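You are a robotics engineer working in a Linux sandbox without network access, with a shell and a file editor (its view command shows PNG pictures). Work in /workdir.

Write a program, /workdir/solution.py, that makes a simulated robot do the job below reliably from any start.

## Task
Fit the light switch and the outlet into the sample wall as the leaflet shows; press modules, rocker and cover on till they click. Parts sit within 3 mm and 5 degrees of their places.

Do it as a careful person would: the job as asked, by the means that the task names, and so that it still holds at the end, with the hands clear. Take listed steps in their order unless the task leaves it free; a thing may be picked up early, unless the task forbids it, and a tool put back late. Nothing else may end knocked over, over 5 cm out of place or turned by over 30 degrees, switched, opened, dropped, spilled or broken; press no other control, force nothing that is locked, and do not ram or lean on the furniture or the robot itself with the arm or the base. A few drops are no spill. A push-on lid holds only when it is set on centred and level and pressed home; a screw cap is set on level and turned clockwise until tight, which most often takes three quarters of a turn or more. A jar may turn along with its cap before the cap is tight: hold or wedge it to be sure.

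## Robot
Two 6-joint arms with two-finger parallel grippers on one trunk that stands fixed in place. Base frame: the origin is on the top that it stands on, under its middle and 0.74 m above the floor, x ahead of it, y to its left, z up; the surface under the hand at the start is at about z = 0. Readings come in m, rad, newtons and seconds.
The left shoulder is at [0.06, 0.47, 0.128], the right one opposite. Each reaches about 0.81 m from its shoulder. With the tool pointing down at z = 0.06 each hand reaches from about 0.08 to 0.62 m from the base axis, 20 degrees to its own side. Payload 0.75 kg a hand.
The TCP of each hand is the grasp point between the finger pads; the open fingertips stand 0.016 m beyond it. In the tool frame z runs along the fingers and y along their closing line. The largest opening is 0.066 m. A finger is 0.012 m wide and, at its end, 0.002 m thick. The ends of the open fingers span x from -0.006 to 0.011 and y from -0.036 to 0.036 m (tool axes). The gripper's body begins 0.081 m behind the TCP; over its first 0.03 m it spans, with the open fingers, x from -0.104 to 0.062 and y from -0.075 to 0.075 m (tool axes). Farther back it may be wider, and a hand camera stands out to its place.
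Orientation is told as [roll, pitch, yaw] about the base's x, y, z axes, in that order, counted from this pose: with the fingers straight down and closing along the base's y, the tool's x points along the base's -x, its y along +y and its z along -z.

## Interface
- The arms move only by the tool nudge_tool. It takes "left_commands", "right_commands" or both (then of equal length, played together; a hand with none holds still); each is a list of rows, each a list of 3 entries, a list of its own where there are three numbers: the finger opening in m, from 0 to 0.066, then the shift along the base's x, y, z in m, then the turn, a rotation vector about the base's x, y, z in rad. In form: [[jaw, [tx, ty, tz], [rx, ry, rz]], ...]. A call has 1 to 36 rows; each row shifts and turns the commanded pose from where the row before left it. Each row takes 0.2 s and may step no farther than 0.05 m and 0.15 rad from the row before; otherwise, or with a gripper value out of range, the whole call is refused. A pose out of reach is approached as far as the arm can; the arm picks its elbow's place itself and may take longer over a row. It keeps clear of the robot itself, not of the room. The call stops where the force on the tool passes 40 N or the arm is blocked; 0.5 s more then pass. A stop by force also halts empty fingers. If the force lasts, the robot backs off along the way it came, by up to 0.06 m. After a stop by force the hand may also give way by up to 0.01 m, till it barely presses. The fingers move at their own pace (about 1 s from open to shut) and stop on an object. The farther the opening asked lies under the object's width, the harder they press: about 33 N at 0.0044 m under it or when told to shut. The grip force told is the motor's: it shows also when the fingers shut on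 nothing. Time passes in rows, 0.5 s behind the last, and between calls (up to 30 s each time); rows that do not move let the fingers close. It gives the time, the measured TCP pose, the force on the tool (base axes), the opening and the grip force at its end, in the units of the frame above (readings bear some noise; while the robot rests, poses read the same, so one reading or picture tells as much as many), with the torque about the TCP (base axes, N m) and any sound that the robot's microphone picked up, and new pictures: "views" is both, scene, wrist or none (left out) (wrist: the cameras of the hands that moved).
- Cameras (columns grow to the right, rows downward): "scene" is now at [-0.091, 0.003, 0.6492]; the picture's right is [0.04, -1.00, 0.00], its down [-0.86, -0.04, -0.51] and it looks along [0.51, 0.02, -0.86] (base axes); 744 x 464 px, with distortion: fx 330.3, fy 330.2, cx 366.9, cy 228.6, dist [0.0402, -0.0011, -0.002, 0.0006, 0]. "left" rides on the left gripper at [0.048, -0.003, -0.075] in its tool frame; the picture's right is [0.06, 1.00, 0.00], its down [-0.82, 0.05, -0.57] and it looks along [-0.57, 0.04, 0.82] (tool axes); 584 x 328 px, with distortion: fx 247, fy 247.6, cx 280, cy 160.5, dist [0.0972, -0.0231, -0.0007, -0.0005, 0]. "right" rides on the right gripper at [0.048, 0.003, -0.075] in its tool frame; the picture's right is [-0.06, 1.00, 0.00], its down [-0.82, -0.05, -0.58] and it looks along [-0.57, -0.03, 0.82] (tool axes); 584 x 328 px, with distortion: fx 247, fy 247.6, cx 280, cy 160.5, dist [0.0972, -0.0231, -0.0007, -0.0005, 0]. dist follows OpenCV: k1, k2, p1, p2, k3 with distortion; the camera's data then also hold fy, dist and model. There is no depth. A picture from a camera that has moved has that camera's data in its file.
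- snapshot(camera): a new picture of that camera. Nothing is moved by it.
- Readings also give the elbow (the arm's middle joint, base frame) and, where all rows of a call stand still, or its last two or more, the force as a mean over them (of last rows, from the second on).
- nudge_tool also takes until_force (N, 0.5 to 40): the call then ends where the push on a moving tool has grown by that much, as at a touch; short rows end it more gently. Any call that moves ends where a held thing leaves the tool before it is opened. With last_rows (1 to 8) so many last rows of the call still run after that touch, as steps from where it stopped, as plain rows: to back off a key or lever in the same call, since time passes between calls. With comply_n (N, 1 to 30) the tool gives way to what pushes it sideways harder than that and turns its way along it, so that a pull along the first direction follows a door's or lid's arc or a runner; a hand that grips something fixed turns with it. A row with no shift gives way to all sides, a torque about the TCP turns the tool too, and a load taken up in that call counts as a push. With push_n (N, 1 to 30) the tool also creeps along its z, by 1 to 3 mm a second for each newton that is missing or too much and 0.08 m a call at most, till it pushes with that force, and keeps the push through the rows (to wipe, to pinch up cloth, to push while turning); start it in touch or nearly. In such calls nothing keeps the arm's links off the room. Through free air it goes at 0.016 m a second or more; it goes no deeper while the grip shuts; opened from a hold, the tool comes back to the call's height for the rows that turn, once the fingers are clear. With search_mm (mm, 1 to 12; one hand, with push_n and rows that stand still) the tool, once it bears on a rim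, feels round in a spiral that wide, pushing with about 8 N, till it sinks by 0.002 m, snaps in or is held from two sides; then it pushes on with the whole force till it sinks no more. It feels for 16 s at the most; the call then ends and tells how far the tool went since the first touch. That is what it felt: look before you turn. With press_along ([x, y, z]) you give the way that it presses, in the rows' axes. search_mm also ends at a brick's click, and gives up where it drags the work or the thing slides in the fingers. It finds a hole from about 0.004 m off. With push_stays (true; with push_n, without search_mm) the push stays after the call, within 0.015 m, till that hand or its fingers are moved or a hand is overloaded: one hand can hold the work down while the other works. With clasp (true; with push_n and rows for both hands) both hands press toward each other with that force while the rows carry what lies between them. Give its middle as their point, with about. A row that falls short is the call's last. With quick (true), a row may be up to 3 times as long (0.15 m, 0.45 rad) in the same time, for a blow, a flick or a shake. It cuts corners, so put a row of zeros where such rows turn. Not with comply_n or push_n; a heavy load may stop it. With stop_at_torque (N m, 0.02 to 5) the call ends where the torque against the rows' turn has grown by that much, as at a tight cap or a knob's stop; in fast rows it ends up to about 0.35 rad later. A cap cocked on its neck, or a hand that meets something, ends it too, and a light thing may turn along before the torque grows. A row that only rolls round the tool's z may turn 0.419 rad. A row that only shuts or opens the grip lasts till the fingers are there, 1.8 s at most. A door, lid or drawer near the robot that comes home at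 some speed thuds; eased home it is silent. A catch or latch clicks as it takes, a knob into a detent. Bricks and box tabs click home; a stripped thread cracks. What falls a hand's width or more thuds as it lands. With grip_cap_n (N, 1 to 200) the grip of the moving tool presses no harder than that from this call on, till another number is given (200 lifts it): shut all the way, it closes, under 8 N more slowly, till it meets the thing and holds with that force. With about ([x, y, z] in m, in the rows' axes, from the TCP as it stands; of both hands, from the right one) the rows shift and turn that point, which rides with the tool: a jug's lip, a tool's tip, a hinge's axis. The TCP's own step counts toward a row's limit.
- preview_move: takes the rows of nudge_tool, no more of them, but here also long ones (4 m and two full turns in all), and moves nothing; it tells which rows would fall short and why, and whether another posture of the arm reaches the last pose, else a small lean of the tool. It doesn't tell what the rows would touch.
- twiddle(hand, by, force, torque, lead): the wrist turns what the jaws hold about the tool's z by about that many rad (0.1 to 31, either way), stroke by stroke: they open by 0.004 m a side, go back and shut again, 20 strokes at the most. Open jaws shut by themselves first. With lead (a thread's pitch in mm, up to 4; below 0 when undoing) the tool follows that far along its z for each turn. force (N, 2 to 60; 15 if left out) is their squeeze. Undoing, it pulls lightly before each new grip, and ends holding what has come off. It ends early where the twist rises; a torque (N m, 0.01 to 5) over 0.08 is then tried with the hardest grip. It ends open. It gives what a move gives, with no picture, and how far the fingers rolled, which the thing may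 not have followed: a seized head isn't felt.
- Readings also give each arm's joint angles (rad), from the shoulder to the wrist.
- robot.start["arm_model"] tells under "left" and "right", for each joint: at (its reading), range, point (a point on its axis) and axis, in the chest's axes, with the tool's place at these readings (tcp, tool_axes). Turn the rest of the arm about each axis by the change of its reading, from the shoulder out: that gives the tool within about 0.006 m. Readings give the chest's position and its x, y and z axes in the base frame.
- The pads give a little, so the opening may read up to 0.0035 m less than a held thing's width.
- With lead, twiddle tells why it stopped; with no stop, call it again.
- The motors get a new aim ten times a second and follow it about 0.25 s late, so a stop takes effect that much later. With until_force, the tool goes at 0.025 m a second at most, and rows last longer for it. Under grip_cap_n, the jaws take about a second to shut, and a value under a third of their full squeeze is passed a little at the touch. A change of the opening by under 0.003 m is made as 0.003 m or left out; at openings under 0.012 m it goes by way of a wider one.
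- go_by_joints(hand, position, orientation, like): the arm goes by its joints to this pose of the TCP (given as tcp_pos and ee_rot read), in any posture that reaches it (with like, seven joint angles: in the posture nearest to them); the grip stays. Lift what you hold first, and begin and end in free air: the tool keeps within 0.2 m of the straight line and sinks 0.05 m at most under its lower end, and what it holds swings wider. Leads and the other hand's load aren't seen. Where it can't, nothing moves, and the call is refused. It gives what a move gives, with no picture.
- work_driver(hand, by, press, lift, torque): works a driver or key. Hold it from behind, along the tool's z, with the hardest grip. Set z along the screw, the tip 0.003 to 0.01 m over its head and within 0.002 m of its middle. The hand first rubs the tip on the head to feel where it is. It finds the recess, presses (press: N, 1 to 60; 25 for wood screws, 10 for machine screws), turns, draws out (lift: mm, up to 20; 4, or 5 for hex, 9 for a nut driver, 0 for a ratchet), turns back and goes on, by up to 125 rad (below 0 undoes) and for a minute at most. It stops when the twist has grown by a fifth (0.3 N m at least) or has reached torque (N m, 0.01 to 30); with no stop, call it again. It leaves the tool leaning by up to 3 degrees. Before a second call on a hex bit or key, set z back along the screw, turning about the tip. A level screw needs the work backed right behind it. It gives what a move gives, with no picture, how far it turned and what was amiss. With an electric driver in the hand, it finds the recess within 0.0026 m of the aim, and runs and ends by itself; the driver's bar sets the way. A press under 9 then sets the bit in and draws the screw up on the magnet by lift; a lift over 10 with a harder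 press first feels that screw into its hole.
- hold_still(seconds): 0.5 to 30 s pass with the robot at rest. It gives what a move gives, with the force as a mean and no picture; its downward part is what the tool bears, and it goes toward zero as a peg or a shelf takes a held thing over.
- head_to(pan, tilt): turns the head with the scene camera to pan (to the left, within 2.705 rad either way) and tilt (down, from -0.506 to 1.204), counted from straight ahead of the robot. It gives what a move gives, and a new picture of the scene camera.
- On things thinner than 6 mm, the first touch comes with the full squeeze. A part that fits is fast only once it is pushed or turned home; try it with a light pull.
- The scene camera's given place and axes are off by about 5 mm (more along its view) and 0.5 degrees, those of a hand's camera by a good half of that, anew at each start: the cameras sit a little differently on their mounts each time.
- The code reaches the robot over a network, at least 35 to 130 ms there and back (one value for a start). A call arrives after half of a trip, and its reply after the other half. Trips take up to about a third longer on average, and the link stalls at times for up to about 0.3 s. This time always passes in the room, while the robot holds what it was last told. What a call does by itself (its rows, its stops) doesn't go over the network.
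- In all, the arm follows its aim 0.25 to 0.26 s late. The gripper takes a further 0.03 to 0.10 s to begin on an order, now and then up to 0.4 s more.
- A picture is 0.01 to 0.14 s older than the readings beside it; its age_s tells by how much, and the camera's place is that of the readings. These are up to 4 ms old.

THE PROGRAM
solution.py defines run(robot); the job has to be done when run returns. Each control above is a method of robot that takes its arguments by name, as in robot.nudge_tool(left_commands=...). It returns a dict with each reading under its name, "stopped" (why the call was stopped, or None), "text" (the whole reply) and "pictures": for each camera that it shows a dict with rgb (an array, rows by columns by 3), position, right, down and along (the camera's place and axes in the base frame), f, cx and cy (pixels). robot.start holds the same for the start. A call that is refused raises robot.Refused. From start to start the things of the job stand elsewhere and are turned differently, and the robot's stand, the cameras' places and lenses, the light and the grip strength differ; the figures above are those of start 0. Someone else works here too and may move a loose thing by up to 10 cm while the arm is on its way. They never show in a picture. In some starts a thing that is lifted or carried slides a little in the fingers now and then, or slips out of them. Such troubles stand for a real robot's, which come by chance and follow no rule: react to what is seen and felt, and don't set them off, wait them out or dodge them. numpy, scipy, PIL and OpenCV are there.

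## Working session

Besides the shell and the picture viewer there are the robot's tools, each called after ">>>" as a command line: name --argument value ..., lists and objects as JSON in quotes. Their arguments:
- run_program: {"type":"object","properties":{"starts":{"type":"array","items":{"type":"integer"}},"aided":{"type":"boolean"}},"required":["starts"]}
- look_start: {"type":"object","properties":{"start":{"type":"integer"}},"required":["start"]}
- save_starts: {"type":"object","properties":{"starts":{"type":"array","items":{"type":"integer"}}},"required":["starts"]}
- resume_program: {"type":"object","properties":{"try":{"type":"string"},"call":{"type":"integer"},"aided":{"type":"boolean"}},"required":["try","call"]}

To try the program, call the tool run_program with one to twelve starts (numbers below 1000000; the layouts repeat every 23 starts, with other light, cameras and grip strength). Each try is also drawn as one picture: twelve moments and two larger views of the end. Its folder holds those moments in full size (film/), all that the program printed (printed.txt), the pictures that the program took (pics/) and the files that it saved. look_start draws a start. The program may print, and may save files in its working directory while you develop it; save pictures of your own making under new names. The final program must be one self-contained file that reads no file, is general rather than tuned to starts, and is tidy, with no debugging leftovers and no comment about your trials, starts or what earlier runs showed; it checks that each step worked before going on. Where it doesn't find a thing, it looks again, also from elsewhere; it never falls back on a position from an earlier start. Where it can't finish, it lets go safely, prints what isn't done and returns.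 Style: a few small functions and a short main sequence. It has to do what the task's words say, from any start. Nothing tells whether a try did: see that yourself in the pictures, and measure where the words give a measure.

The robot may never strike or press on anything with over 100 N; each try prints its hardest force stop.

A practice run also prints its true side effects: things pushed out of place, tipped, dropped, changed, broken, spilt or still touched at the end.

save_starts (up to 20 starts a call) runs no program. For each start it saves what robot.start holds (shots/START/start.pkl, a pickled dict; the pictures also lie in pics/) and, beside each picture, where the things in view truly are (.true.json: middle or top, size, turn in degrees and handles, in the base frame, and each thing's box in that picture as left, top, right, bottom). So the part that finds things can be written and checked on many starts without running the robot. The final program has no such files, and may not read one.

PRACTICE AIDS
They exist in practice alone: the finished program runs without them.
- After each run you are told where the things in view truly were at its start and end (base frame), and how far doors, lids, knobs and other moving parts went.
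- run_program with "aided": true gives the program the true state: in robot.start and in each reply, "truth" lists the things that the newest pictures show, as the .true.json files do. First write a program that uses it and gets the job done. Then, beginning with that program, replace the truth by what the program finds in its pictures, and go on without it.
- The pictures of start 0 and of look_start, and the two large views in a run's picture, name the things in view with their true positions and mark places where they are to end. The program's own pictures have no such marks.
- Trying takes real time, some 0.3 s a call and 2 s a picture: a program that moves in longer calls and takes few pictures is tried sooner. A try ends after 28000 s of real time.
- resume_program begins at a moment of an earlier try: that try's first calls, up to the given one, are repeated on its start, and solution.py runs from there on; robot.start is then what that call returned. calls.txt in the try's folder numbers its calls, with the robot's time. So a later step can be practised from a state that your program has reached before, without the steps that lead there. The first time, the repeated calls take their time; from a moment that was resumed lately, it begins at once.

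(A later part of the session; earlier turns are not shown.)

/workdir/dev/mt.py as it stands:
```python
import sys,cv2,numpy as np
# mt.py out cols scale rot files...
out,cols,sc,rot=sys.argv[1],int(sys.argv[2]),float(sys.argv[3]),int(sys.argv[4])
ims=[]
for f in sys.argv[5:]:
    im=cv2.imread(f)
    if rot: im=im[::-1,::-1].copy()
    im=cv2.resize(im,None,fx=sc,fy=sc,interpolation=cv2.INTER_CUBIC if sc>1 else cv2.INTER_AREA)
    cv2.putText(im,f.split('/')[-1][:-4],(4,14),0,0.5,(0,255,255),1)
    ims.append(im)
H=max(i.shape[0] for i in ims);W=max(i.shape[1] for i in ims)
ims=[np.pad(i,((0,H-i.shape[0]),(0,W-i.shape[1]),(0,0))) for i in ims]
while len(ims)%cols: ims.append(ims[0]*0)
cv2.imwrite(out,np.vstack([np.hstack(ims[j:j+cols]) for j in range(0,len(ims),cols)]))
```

View /workdir/dev/a.png

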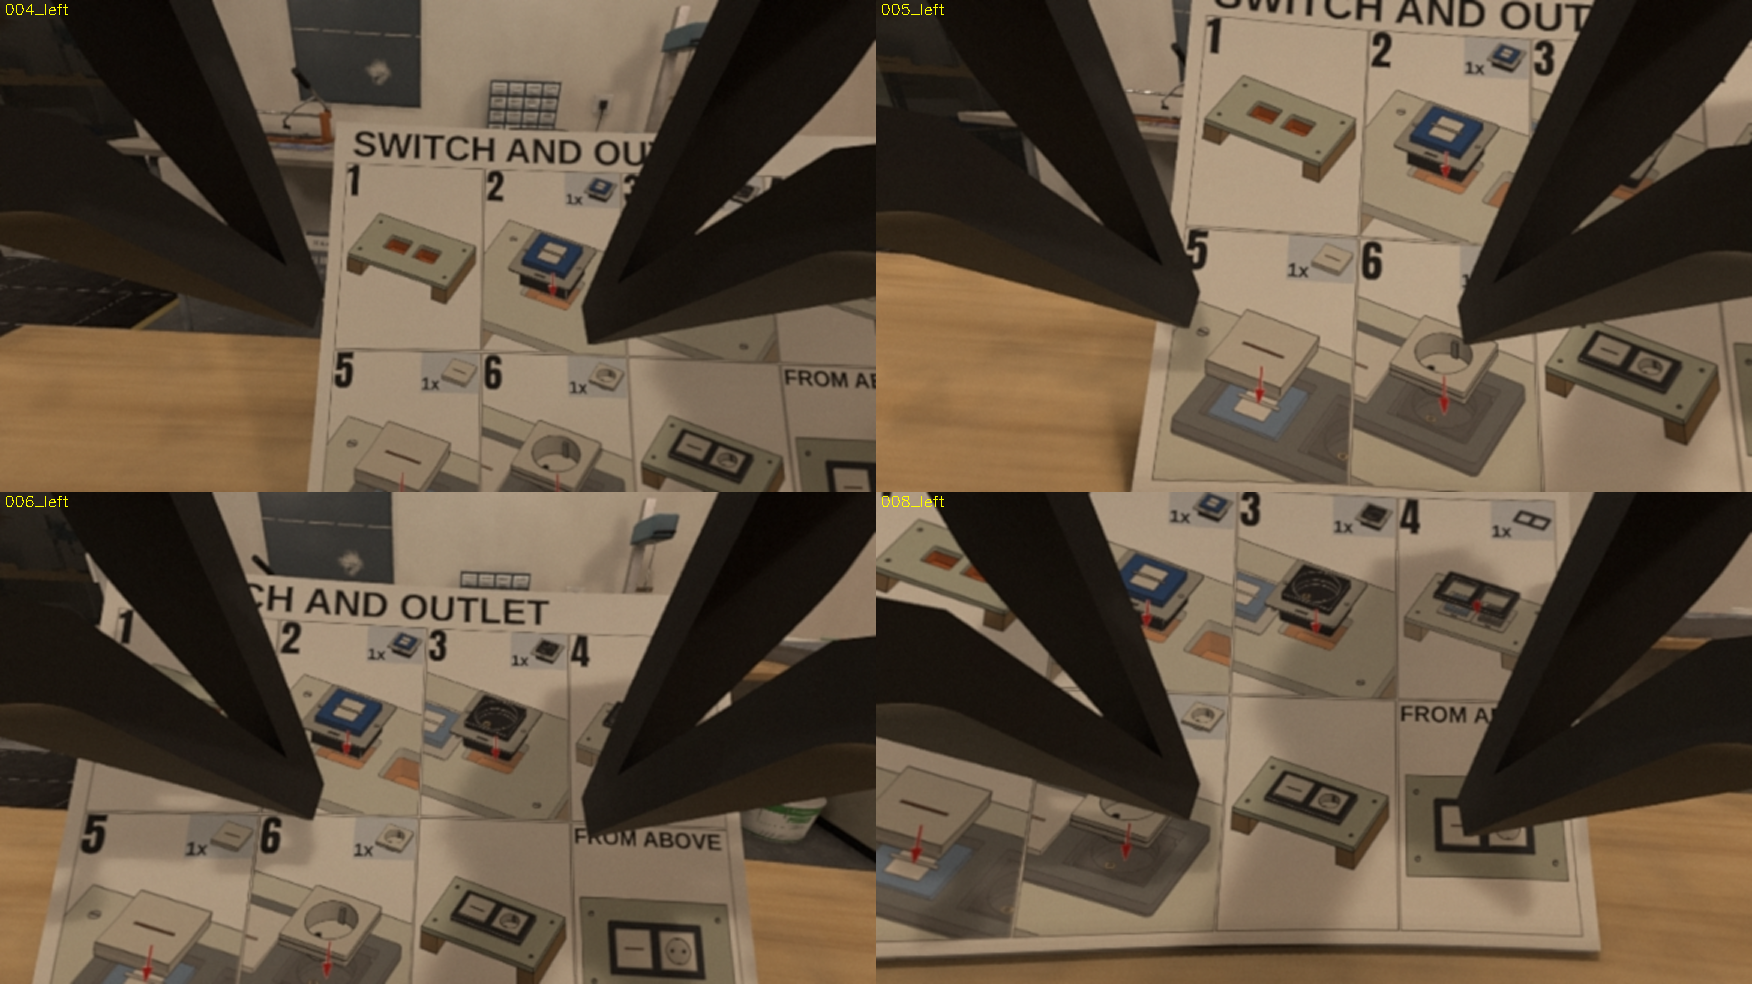

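View /workdir/dev/b.png

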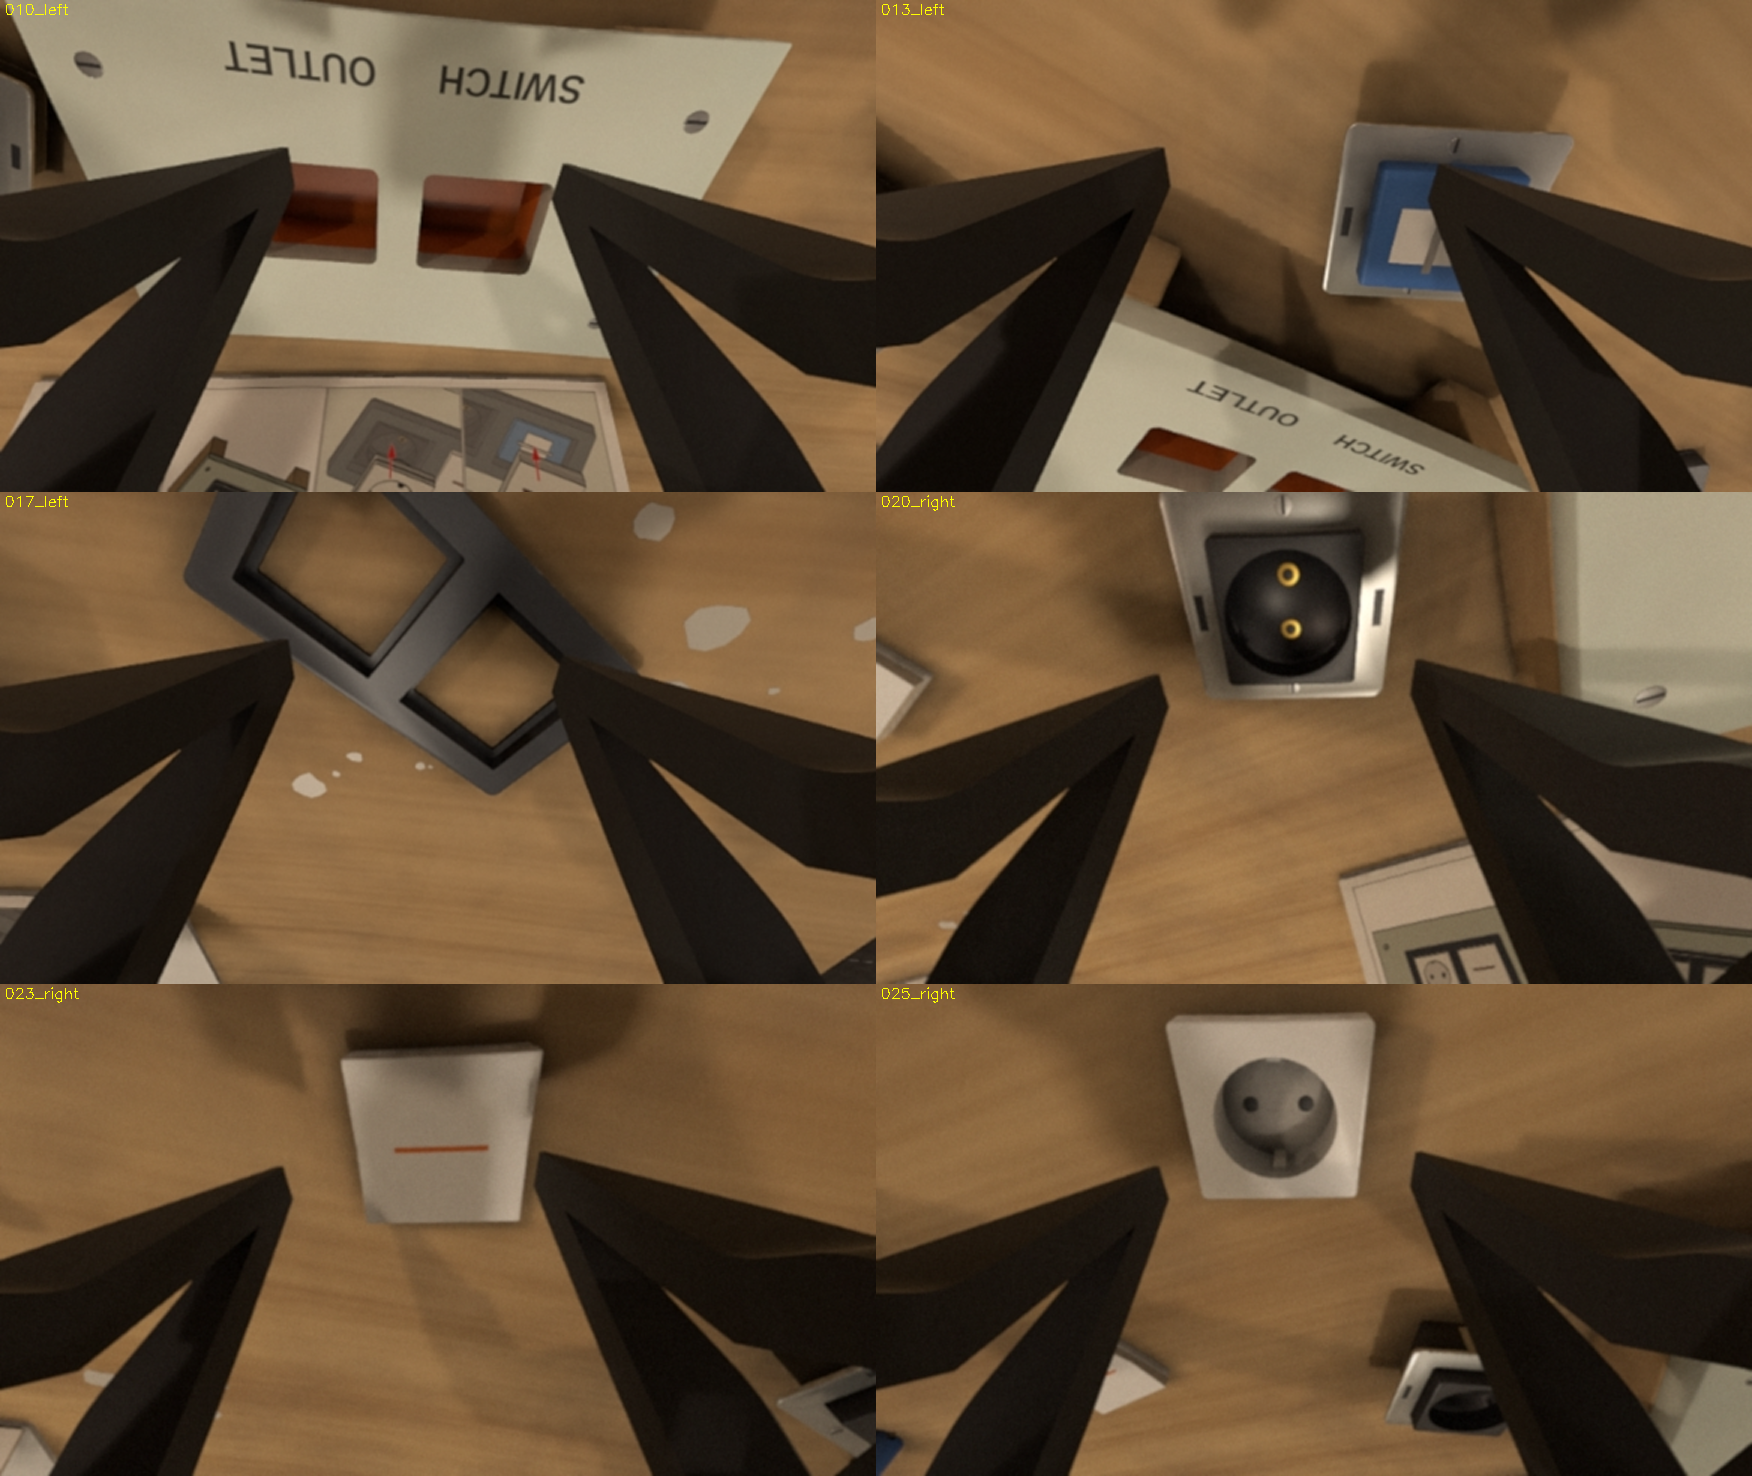

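```bash
cd /workdir
cat > dev/lib.py <<'E'
import numpy as np, pickle, os
from scipy.spatial.transform import Rotation as Rot
R0=np.diag([-1.,1,-1])
LOG=[]
def keep(tag,r,**k):
    LOG.append(dict(tag=tag,r=r,**k)); 
def dump():
    pickle.dump(LOG,open('log.pkl','wb'))
class Arm:
    def __init__(s,robot,h):
        s.r=robot; s.h=h; s.last=robot.start; s.jaw=0.066
        s.cp=s.pos(); s.cr=s.rot()
    def pos(s): return np.array(s.last[s.h+'_tcp_pos'])
    def rot(s): return Rot.from_euler('xyz',s.last[s.h+'_ee_rot'])
    def rows(s,rows,tag='',views='none',**k):
        rows=[[float(j),[float(x) for x in d],[float(x) for x in w]] for j,d,w in rows]
        s.last=s.r.nudge_tool(**{s.h+'_commands':rows},views=views,**k)
        for j,d,w in rows:
            s.cp=s.cp+d; s.cr=Rot.from_rotvec(w)*s.cr; s.jaw=j
        keep(tag,s.last,h=s.h,cp=s.cp.copy(),cr=s.cr.as_matrix(),rows=rows)
        L=s.last;h=s.h
        print(tag,h,'cmd',np.round(s.cp*1e3,1),'err',np.round((s.pos()-s.cp)*1e3,1),np.round(np.degrees((s.rot()*s.cr.inv()).as_rotvec()),1),'F',L[h+'_force'],'g',L[h+'_grip_width'],L[h+'_grasp_force'],L['stopped'],L['clock'],[ (k,L[k]) for k in L if not k.startswith(('left','right','chest','head','pic','text','truth','clock','stopped'))])
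        return s.last
    def go(s,p,e,step=0.04,jaw=None,**k):
        R=e if isinstance(e,Rot) else Rot.from_euler('xyz',e)
        d=np.array(p)-s.cp; w=(R*s.cr.inv()).as_rotvec()
        n=int(max(np.linalg.norm(d)/step,np.linalg.norm(w)/0.13))+1
        return s.rows([[s.jaw if jaw is None else jaw,d/n,w/n]]*n,**k)
    def view(s,target,yaw,tilt,dist,up=14,**k):
        # camera sees target 'up' degrees above its axis; tilt = tool pitch forward (deg)
        R=Rot.from_euler('z',yaw,degrees=True)*Rot.from_euler('y',-tilt,degrees=True)
        a=np.radians(35-up); ray=R.apply([np.sin(a),0,-np.cos(a)])
        cam=np.array(target)-ray*dist
        return s.go(cam-R.apply([-0.048,0,0.075]),R,views='wrist',**k)
def thing(r,name):
    return [t for t in r['truth'] if t['name']==name][0]
E
cat > solution.py <<'E'
import sys; sys.path.insert(0,'/workdir/dev')
from lib import *
def run(robot):
    L=Arm(robot,'left'); R=Arm(robot,'right')
    R.go([0.3,-0.4,0.25],[0,0,0])
    L.go([0.3,0.35,0.25],[0,0,0])
    r=robot.head_to(pan=0,tilt=1.1); keep('scene',r)
    W=[0.275,0.04,0.05]
    for yaw,tilt,d in [(0,0,0.28),(0,-15,0.25),(0,0,0.16),(0,30,0.2),(-45,20,0.2),(-90,0,0.25),(-90,30,0.22),(45,0,0.2)]:
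        L.view(W,yaw,tilt,d,tag='wall')
    L.go([0.27,0.07,0.09],[0,0,0],views='wrist',tag='wall')
    for j in (0.055,0.045,0.03,0.015,0.0):
        L.rows([[j,[0,0,0],[0,0,0]]],views='wrist',tag='jaw')
    L.rows([[0.066,[0,0,0],[0,0,0]]],views='wrist',tag='jaw')
    for ax in range(3):
        for sg,n in ((1,5),(-1,10),(1,5)):
            for i in range(n):
                L.rows([[0.066,np.eye(3)[ax]*sg*0.002,[0,0,0]]],views='wrist' if i%2==0 else 'none',tag='step')
    L.go([0.3,0.35,0.25],[0,0,0])
    r=robot.head_to(pan=0,tilt=1.1)
    for A,name,z in ((L,'switch module',0.03),(L,'double frame',0.01),(R,'outlet module',0.03),(R,'switch rocker',0.01),(R,'outlet cover',0.02)):
        t=thing(r,name); c=[*t['centre'][:2],z]
        y0=(t['yaw']+45)%90-45 if A is R else t['yaw']%90-90
        A.go([c[0],c[1],0.2],[0,0,0])
        d=0.19 if 'frame' in name else 0.13
        for yaw,tilt,dd in [(y0,-15,d),(y0,10,d),(y0+(40 if A is R else -30),20,d+0.01),(y0+(90 if A is R else -60),45,d+0.03)]:
            A.view(c,yaw,tilt,dd,tag=name)
        A.go([c[0],c[1],0.2],[0,0,0])
        A.go([0.3,0.35*(1 if A is L else -1),0.25],[0,0,0])
    dump()
E
```

```text
(no output)
```

>>> run_program --starts '[6]' --aided true

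```text
start 6: the program ran to its end; ended at 144 s after 115 calls; force stops 0; side effects: none; picture: runs/005_start6/film.png
truly, at the start (base frame, m): double frame middle [0.147, 0.269, 0.005], turned 164.0 degrees; switch module middle [0.442, 0.31, 0.018], turned -149.0 degrees; outlet module middle [0.329, -0.164, 0.018], turned -70.0 degrees; switch rocker middle [0.165, -0.118, 0.005], turned -12.0 degrees; outlet cover middle [0.208, -0.252, 0.01], turned 143.0 degrees; switch and outlet leaflet middle [0.575, 0.004, 0.133], turned -92.0 degrees
truly, at the end (base frame, m): double frame middle [0.147, 0.269, 0.005], turned 164.0 degrees; switch module middle [0.442, 0.31, 0.018], turned -149.0 degrees; outlet module middle [0.397, -0.227, 0.018], turned -70.0 degrees; switch rocker middle [0.165, -0.118, 0.005], turned -12.0 degrees; outlet cover middle [0.208, -0.252, 0.01], turned 143.0 degrees; new cartridge middle [0.25, -0.54, 0.032], turned -90.0 degrees
5] g 0.066 0.1 None 106.2 []
outlet module right cmd [ 341.6 -159.4   74.4] err [-6.4 -4.2  3.8] [ 0.4  0.1 -0.1] F [-4.9, -4.4, -0.1] g 0.066 0.1 None 107.6 []
outlet module right cmd [ 322.7 -166.3   75.9] err [-1.3 -3.9 -1.1] [0.2 1.2 0.1] F [5.4, 5.3, 0.3] g 0.066 0.1 None 108.9 []
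outlet module right cmd [ 318.5 -182.3   81.6] err [-3.6 -2.5 -0.5] [0.  1.4 0.4] F [3.8, 7.3, -0.6] g 0.066 0.0 None 110.7 []
outlet module right cmd [ 349.2 -219.6   76. ] err [-7.  -3.3  2.4] [-0.5  1.9  0.8] F [-6.1, -2.3, 1.5] g 0.066 0.0 None 112.9 []
 right cmd [ 329. -164.  200.] err [-3.6 -5.7  0.8] [0.3 0.1 0.3] F [-4.6, -7.3, -3.4] g 0.066 0.1 None 116.6 []
 right cmd [ 300. -350.  250.] err [-1.1  1.1  4.1] [ 0.5 -0.  -0.2] F [4.9, 3.4, 3.3] g 0.066 0.0 None 118.2 []
 right cmd [ 165. -118.  200.] err [-3.4 -7.2  1.9] [-0.3 -0.2 -0. ] F [-1.3, -7.0, -3.3] g 0.066 0.0 None 120.2 []
switch rocker right cmd [ 178.1 -120.8   54.4] err [-4.6 -4.2  7.4] [ 0.2 -1.1  0.2] F [0.2, 0.6, 1.9] g 0.066 0.1 None 121.5 []
switch rocker right cmd [ 158.5 -116.6   55.9] err [-2.3 -4.9  1.1] [-0.3 -0.1  0. ] F [1.2, 6.5, -1.4] g 0.066 0.1 None 122.9 []
switch rocker right cmd [ 146.4 -127.9   61.6] err [-0.6 -5.2  2.2] [ 0.   0.2 -0.7] F [1.9, 6.9, -1.3] g 0.066 0.0 None 124.6 []
switch rocker right cmd [ 152.7 -175.9   56. ] err [-5.4  4.3  5. ] [-3.1  2.8 -7.1] F [1.8, 6.7, -0.1] g 0.066 0.0 None 126.9 []
 right cmd [ 165. -118.  200.] err [-5.9  2.2  2.2] [-4.6  2.9 -5.7] F [-2.3, -6.3, -2.7] g 0.066 0.0 None 129.8 []
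 right cmd [ 300. -350.  250.] err [-5.2  6.6  1.4] [-4.3  4.5 -6.8] F [0.0, 0.9, -5.1] g 0.066 0.2 None 131.8 []
 right cmd [ 208. -252.  200.] err [-2.8  4.8  9.7] [-3.6  2.9 -6.6] F [1.3, -0.4, 2.3] g 0.066 0.0 None 133.2 []
outlet cover right cmd [ 218.7 -260.    64.4] err [-4.1  4.9  8.9] [-2.6  5.1 -4.6] F [-0.5, 1.2, 2.9] g 0.066 0.0 None 134.9 []
outlet cover right cmd [ 202.7 -248.    65.9] err [-5.2  1.3  4.7] [-0.8  4.4 -7.1] F [-1.5, -3.7, -1.4] g 0.066 0.1 None 136.3 []
outlet cover right cmd [ 186.9 -253.1   71.6] err [-3.   3.1  5.6] [-1.6  3.2 -8.5] F [3.3, 5.3, -0.2] g 0.066 0.1 None 138.0 []
outlet cover right cmd [ 172.4 -299.3   66. ] err [-4.2  4.5  8.4] [-1.4  3.6 -7.2] F [-1.8, 4.1, 1.5] g 0.066 0.1 None 140.2 []
 right cmd [ 208. -252.  200.] err [-4.4  2.3  3.6] [-4.   3.2 -5.6] F [-3.7, -4.7, -3.5] g 0.066 0.0 None 142.8 []
 right cmd [ 300. -350.  250.] err [-5.9  5.   3.5] [-3.9  3.5 -6.8] F [-5.6, -1.9, -3.9] g 0.066 0.0 None 144.1 []
```

```bash
cd /workdir; cut -c1-150 runs/005_start6/printed.txt | head -95 | sed 's/g 0.066 0.[0-9] None//; s/left cmd//; s/\[\]//' ; cat > dev/showlog.py <<'E'
import sys,pickle,cv2,numpy as np
log=pickle.load(open(sys.argv[1],'rb')); tags=sys.argv[4:]
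ims=[]
for i,e in enumerate(log):
    if e['tag'] in tags and e['r'].get('pictures'):
        for c,p in e['r']['pictures'].items():
            im=p['rgb'][...,::-1].copy(); cv2.putText(im,f"{i} {e['tag']}",(4,320),0,0.5,(0,255,255),1); ims.append(im)
cols=int(sys.argv[3])
while len(ims)%cols: ims.append(ims[0]*0)
cv2.imwrite(sys.argv[2],np.vstack([np.hstack(ims[j:j+cols]) for j in range(0,len(ims),cols)]))
E
python3 dev/showlog.py runs/005_start6/log.pkl dev/a.png 3 wall jaw;python3 dev/showlog.py runs/005_start6/log.pkl dev/b.png 3 'switch module' 'double frame' 'switch rocker' 'outlet cover'
```

```text
 right cmd [ 300. -400.  250.] err [0.8 0.  4.8] [ 0.5  0.2 -0.3] F [6.5, 1.3, 4.4]  2.2 
  [300. 350. 250.] err [ 0.6 -2.1  3.8] [-0.4 -0.1  0.3] F [4.7, -2.7, 3.7]  3.7 
wall  [222.7  40.  236.4] err [-0.8  2.3 -2.7] [ 0.3 -0.4  0. ] F [-3.2, 11.6, -5.8]  7.1 
wall  [275.8  40.  213.8] err [-0.4  1.5 -1.7] [ 0.5 -0.6  0.6] F [-8.0, 12.6, -7.0]  8.3 
wall  [265.7  40.  124.4] err [ 1.4  0.9 -7.8] [ 0.6  0.3 -0.1] F [6.0, -10.7, 0.7]  9.5 
wall  [198.6  40.  134.9] err [-1.5 -1.2 -5.3] [ 0.5 -0.1 -0.6] F [1.1, -9.8, 0.2]  11.1 
wall  [232.3  82.7 146.9] err [-1.8 -1.3 -3. ] [ 0.1  0.6 -0.1] F [2.3, -7.9, 1.4]  13.1 
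wall  [275.   81.6 208.4] err [-4.1  0.7 -2. ] [0.3 1.6 0.2] F [-5.1, 10.1, -4.7]  15.0 
wall  [275.  131.9 147.5] err [-1.3 -1.2 -1.4] [ 0.8  1.6 -0.8] F [5.0, -6.6, 0.7]  16.6 
wall  [258.3  23.3 161.7] err [-1.   3.6 -3.1] [ 1.1 -0.9 -0.2] F [-4.9, 12.6, -2.8]  21.0 
wall  [270.  70.  90.] err [-3.2  0.4 -6. ] [0.7 0.1 0.3] F [4.7, -9.8, -1.1]  22.9 
jaw  [270.  70.  90.] err [-3.1  1.2 -6.5] [0.7 0.  0.2] F [3.6, -7.2, -1.1] g 0.0551 0.2 None 23.9 
jaw  [270.  70.  90.] err [-2.8  1.5 -6.4] [0.7 0.  0.2] F [4.6, -9.6, -0.9] g 0.0449 0.0 None 24.9 
jaw  [270.  70.  90.] err [-2.6  1.7 -6.4] [ 0.8 -0.1  0.2] F [3.5, -6.0, -0.7] g 0.03 0.0 None 25.8 
jaw  [270.  70.  90.] err [-3.6  2.  -6.1] [0.8 0.1 0.2] F [1.4, -3.3, -1.2] g 0.0149 0.0 None 26.8 
jaw  [270.  70.  90.] err [-3.2  2.2 -6. ] [0.9 0.  0.2] F [2.6, -5.2, -2.1] g 0.0 21.9 None 27.7 
jaw  [270.  70.  90.] err [-3.1  3.1 -6.8] [0.9 0.  0.1] F [1.7, -4.2, -2.2]  29.3 
step  [272.  70.  90.] err [-5.1  3.1 -6.7] [0.9 0.  0.1] F [-0.4, -2.4, -2.1]  30.1 
step  [274.  70.  90.] err [-6.7  3.3 -5.9] [1.  0.  0.1] F [-2.7, 3.5, -1.9]  30.8 
step  [276.  70.  90.] err [-6.1  3.2 -4.7] [ 0.8 -0.1  0.2] F [-4.8, 6.1, -2.2]  31.6 
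step  [278.  70.  90.] err [-6.1  2.9 -3.1] [ 0.6 -0.2  0. ] F [-5.7, 7.3, -2.1]  32.5 
step  [280.  70.  90.] err [-6.1  3.2 -1.6] [ 0.4 -0.1  0. ] F [-5.2, 8.3, -1.5]  33.3 
step  [278.  70.  90.] err [-3.5  3.5 -1.9] [ 0.4 -0.1  0. ] F [-3.2, 4.5, -0.1]  34.1 
step  [276.  70.  90.] err [-1.4  3.4 -1.9] [ 0.4 -0.1  0. ] F [-0.7, 1.4, -0.3]  34.8 
step  [274.  70.  90.] err [ 0.6  3.2 -1.9] [ 0.4 -0.1  0.1] F [1.8, -1.3, 0.6]  35.6 
step  [272.  70.  90.] err [ 1.1  2.1 -1.9] [ 0.3 -0.2  0.2] F [3.8, -5.8, 1.3]  36.4 
step  [270.  70.  90.] err [ 1.   2.  -3.2] [ 0.4 -0.1  0.2] F [4.7, -6.3, 1.2]  37.1 
step  [268.  70.  90.] err [ 1.8  2.  -3.9] [ 0.4 -0.1  0.2] F [5.1, -6.3, -0.4]  37.9 
step  [266.  70.  90.] err [ 1.2  2.2 -5.4] [0.7 0.1 0.2] F [3.7, -8.4, -0.2]  38.6 
step  [264.  70.  90.] err [ 1.7  2.4 -6.3] [0.8 0.1 0.2] F [5.0, -9.5, -0.9]  39.5 
step  [262.  70.  90.] err [ 0.7  2.  -6.8] [0.9 0.1 0.2] F [5.7, -9.6, -0.6]  40.3 
step  [260.  70.  90.] err [ 1.   2.7 -7.1] [0.9 0.1 0.2] F [5.8, -9.8, -0.1]  41.0 
step  [262.  70.  90.] err [-1.1  2.7 -7.1] [0.9 0.1 0.2] F [3.1, -5.3, -0.7]  41.8 
step  [264.  70.  90.] err [-3.1  2.8 -7. ] [0.9 0.1 0.2] F [1.5, -3.3, -1.9]  42.5 
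step  [266.  70.  90.] err [-5.1  3.2 -6.9] [ 0.9  0.2 -0. ] F [-0.7, -0.1, -2.9]  43.3 
step  [268.  70.  90.] err [-5.2  3.7 -5.9] [0.9 0.2 0.1] F [-2.8, 4.8, -3.4]  44.1 
step  [270.  70.  90.] err [-5.3  4.1 -5.6] [0.9 0.2 0.1] F [-3.7, 5.6, -1.8]  44.8 
step  [270.  72.  90.] err [-4.8  2.2 -5.5] [0.8 0.1 0.1] F [-0.8, -0.4, -1.4]  45.6 
step  [270.  74.  90.] err [-4.2 -0.  -5.7] [0.7 0.1 0.1] F [3.4, -8.7, 0.5]  46.4 
step  [270.  76.  90.] err [-3.5  0.1 -6.3] [0.8 0.1 0.1] F [4.0, -10.4, 0.5]  47.1 
step  [270.  78.  90.] err [-3.8 -0.1 -6.5] [0.8 0.1 0.1] F [4.1, -9.8, -0.9]  47.9 
step  [270.  80.  90.] err [-4.  -0.4 -5.9] [0.8 0.1 0.1] F [3.4, -10.5, -0.8]  48.6 
step  [270.  78.  90.] err [-4.   1.7 -5.9] [0.8 0.1 0.1] F [0.8, -4.9, -0.8]  49.4 
step  [270.  76.  90.] err [-4.   4.  -5.6] [0.9 0.2 0.1] F [-2.8, 4.4, -1.8]  50.1 
step  [270.  74.  90.] err [-3.2  4.5 -3.6] [0.6 0.  0.1] F [-3.5, 7.5, -2.7]  50.9 
step  [270.  72.  90.] err [-2.5  5.  -1.7] [ 0.4 -0.1  0.1] F [-4.3, 9.2, -1.8]  51.7 
step  [270.  70.  90.] err [-1.8  5.6 -1.7] [ 0.4 -0.1  0.1] F [-3.9, 9.5, -1.7]  52.4 
step  [270.  68.  90.] err [-1.2  6.1 -1.6] [ 0.4 -0.1  0.2] F [-4.0, 8.9, -1.8]  53.2 
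step  [270.  66.  90.] err [-0.1  6.2 -1.5] [ 0.4 -0.1  0.2] F [-4.1, 9.2, -0.7]  53.9 
step  [270.  64.  90.] err [-0.3  5.8 -1.2] [ 0.4 -0.1  0.2] F [-3.7, 8.7, -1.4]  54.7 
step  [270.  62.  90.] err [-0.3  5.9 -2.1] [ 0.4 -0.1  0.2] F [-3.2, 10.2, -2.2]  55.5 
step  [270.  60.  90.] err [ 0.2  6.  -2.1] [ 0.4 -0.1  0.2] F [-3.4, 8.9, -1.2]  56.2 
step  [270.  62.  90.] err [ 0.5  2.6 -1.6] [ 0.2 -0.2  0.2] F [1.8, -2.0, 1.0]  57.0 
step  [270.  64.  90.] err [ 0.1  1.6 -2.8] [ 0.4 -0.1  0.2] F [3.3, -6.1, 0.7]  57.7 
step  [270.  66.  90.] err [-0.7  1.  -5.2] [0.6 0.  0.2] F [4.7, -9.2, 0.3]  58.5 
step  [270.  68.  90.] err [-1.6  0.6 -6.8] [0.8 0.1 0.2] F [4.3, -9.3, -1.0]  59.2 
step  [270.  70.  90.] err [-2.3  0.4 -6.6] [0.8 0.1 0.2] F [4.1, -9.8, 0.3]  60.0 
step  [270.  70.  92.] err [-2.7  1.  -7.3] [0.8 0.1 0.2] F [3.7, -8.5, -1.2]  60.8 
step  [270.  70.  94.] err [-3.2  1.2 -7.9] [0.8 0.2 0.2] F [2.3, -5.8, -1.8]  61.6 
step  [270.  70.  96.] err [-3.7  2.9 -9.8] [1.2 0.4 0.2] F [-0.4, -2.7, -4.2]  62.4 
step  [270.  70.  98.] err [ -4.    3.8 -11.3] [1.4 0.5 0.2] F [-0.2, -1.5, -3.6]  63.1 
step  [270.  70. 100.] err [ -4.2   4.2 -12.2] [1.6 0.5 0.2] F [-1.2, 1.2, -4.7]  63.9 
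step  [270.  70.  98.] err [-3.6  3.3 -9.3] [1.3 0.4 0.2] F [0.5, -3.7, -2.3]  64.7 
step  [270.  70.  96.] err [-3.1  2.4 -7.3] [1.  0.2 0.2] F [3.1, -6.0, -2.0]  65.4 
step  [270.  70.  94.] err [-2.7  1.2 -5.3] [0.7 0.1 0.2] F [2.1, -5.7, 0.1]  66.4 
step  [270.  70.  92.] err [-2.1  0.4 -3.2] [ 0.4 -0.1  0.2] F [3.0, -7.4, 1.1]  67.2 
step  [270.  70.  90.] err [-1.9 -0.1 -2. ] [ 0.2 -0.2  0.2] F [2.6, -5.3, 2.3]  67.9 
step  [270.  70.  88.] err [-1.6 -0.5 -0.4] [ 0.1 -0.2  0.2] F [1.6, -4.6, 1.4]  68.7 
step  [270.  70.  86.] err [-2.2  0.6 -0.9] [ 0.1 -0.2  0.2] F [0.5, -2.6, 1.5]  69.4 
step  [270.  70.  84.] err [-2.   0.3  0.6] [ 0.  -0.3  0.2] F [2.1, -3.4, 2.6]  70.2 
step  [270.  70.  82.] err [-1.6 -0.1  1.8] [-0.2 -0.4  0.2] F [1.0, -2.9, 2.8]  71.0 
step  [270.  70.  80.] err [-1.9  0.6  2.1] [-0.2 -0.4  0.2] F [1.0, -2.6, 2.5]  71.7 
step  [270.  70.  82.] err [-2.2  1.1 -0. ] [-0.1 -0.3  0.2] F [-0.2, -0.2, 0.5]  72.5 
step  [270.  70.  84.] err [-2.8  2.2 -2.3] [ 0.3 -0.1  0.2] F [-1.8, 2.5, -0.6]  73.2 
step  [270.  70.  86.] err [-3.2  3.4 -4. ] [0.6 0.  0.2] F [-1.9, 3.4, -1.5]  74.0 
step  [270.  70.  88.] err [-3.7  4.1 -6.2] [0.9 0.2 0.2] F [-2.4, 4.2, -2.3]  74.7 
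step  [270.  70.  90.] err [-4.1  5.1 -7.8] [1.1 0.3 0.2] F [-1.9, 4.3, -3.4]  75.5 
  [300. 350. 250.] err [-1.4 -0.6 -3.9] [0.1 0.9 0.2] F [-0.6, 0.0, -4.8]  77.8 
  [442. 310. 200.] err [-5.4  0.3 -1.4] [-0.1  0.7  0.2] F [-9.2, 3.5, -4.4]  80.3 
switch module  [448.9 298.5  74.4] err [-1.4  1.7  3.2] [-0.8  0.9  1. ] F [1.6, 0.1, 2.2]  82.6 
switch module  [438.6 315.7  75.9] err [-2.7 -0.3 -3.5] [-0.4  2.1  0.1] F [8.6, -3.4, -1.1]  84.0 
switch module  [441.6 331.1  81.6] err [-7.6  0.  -0.7] [-0.2  2.3 -0.1] F [-8.0, 1.0, -0.1]  85.6 
switch module  [470.7 361.8  76. ] err [-6.7 -1.5 -0.7] [ 0.3  2.3 -0.3] F [-9.2, -0.7, 0.1]  87.3 
  [442. 310. 200.] err [-4.2  2.5 -1.5] [-0.5  0.4 -0.1] F [-7.9, 4.7, -3.8]  91.3 
  [300. 350. 250.] err [ 3.2 -0.8  2.2] [-0.6 -0.1  0.1] F [5.2, -2.1, 3.7]  92.6 
  [147. 269. 200.] err [0.2 1.5 4.5] [-0.2 -0.4 -0.1] F [2.0, -3.6, 2.9]  94.2 
double frame  [153.8 267.  114.1] err [-2.3  1.   7.3] [-0.7 -0.9  0.2] F [1.0, -2.1, 3.1]  95.3 
double frame  [110.9 279.4 107.3] err [-0.2  1.3  5.4] [-0.5 -0.4  0.3] F [2.2, -4.3, 2.6]  96.8 
double frame  [105.  312.5 106.9] err [-0.5  1.   5.9] [-0.7  0.3  0.6] F [0.2, -2.9, 3.3]  98.4 
double frame  [119.4 379.6  80.4] err [ -8.3 -28.9  18.4] [ 9.3  6.  12.7] F [0.0, -1.7, 3.4]  99.7 
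  [147. 269. 200.] err [ -9.9 -27.5  13.4] [ 7.5  9.9 10.8] F [-2.8, 5.2, -4.6]  102.7 
  [300. 350. 250.] err [-11.7 -30.7  13.8] [ 7.2 10.7 11.4] F [-4.8, 2.8, -4.9]  104.3 
 right cmd [ 329. -164.  200.] err [-2.4 -6.4  0.4] [0.1 0.3 0.1] F [-6.1, -5.7, -3.5]  106.2 
outlet module right cmd [ 341.6 -159.4   74.4] err [-6.4 -4.2  3.8] [ 0.4  0.1 -0.1] F [-4.9, -4.4, -0.1]  107.6 
outlet module right cmd [ 322.7 -166.3   75.9] err [-1.3 -3.9 -1.1] [0.2 1.2 0.1] F [5.4, 5.3, 0.3]  108.9 
```

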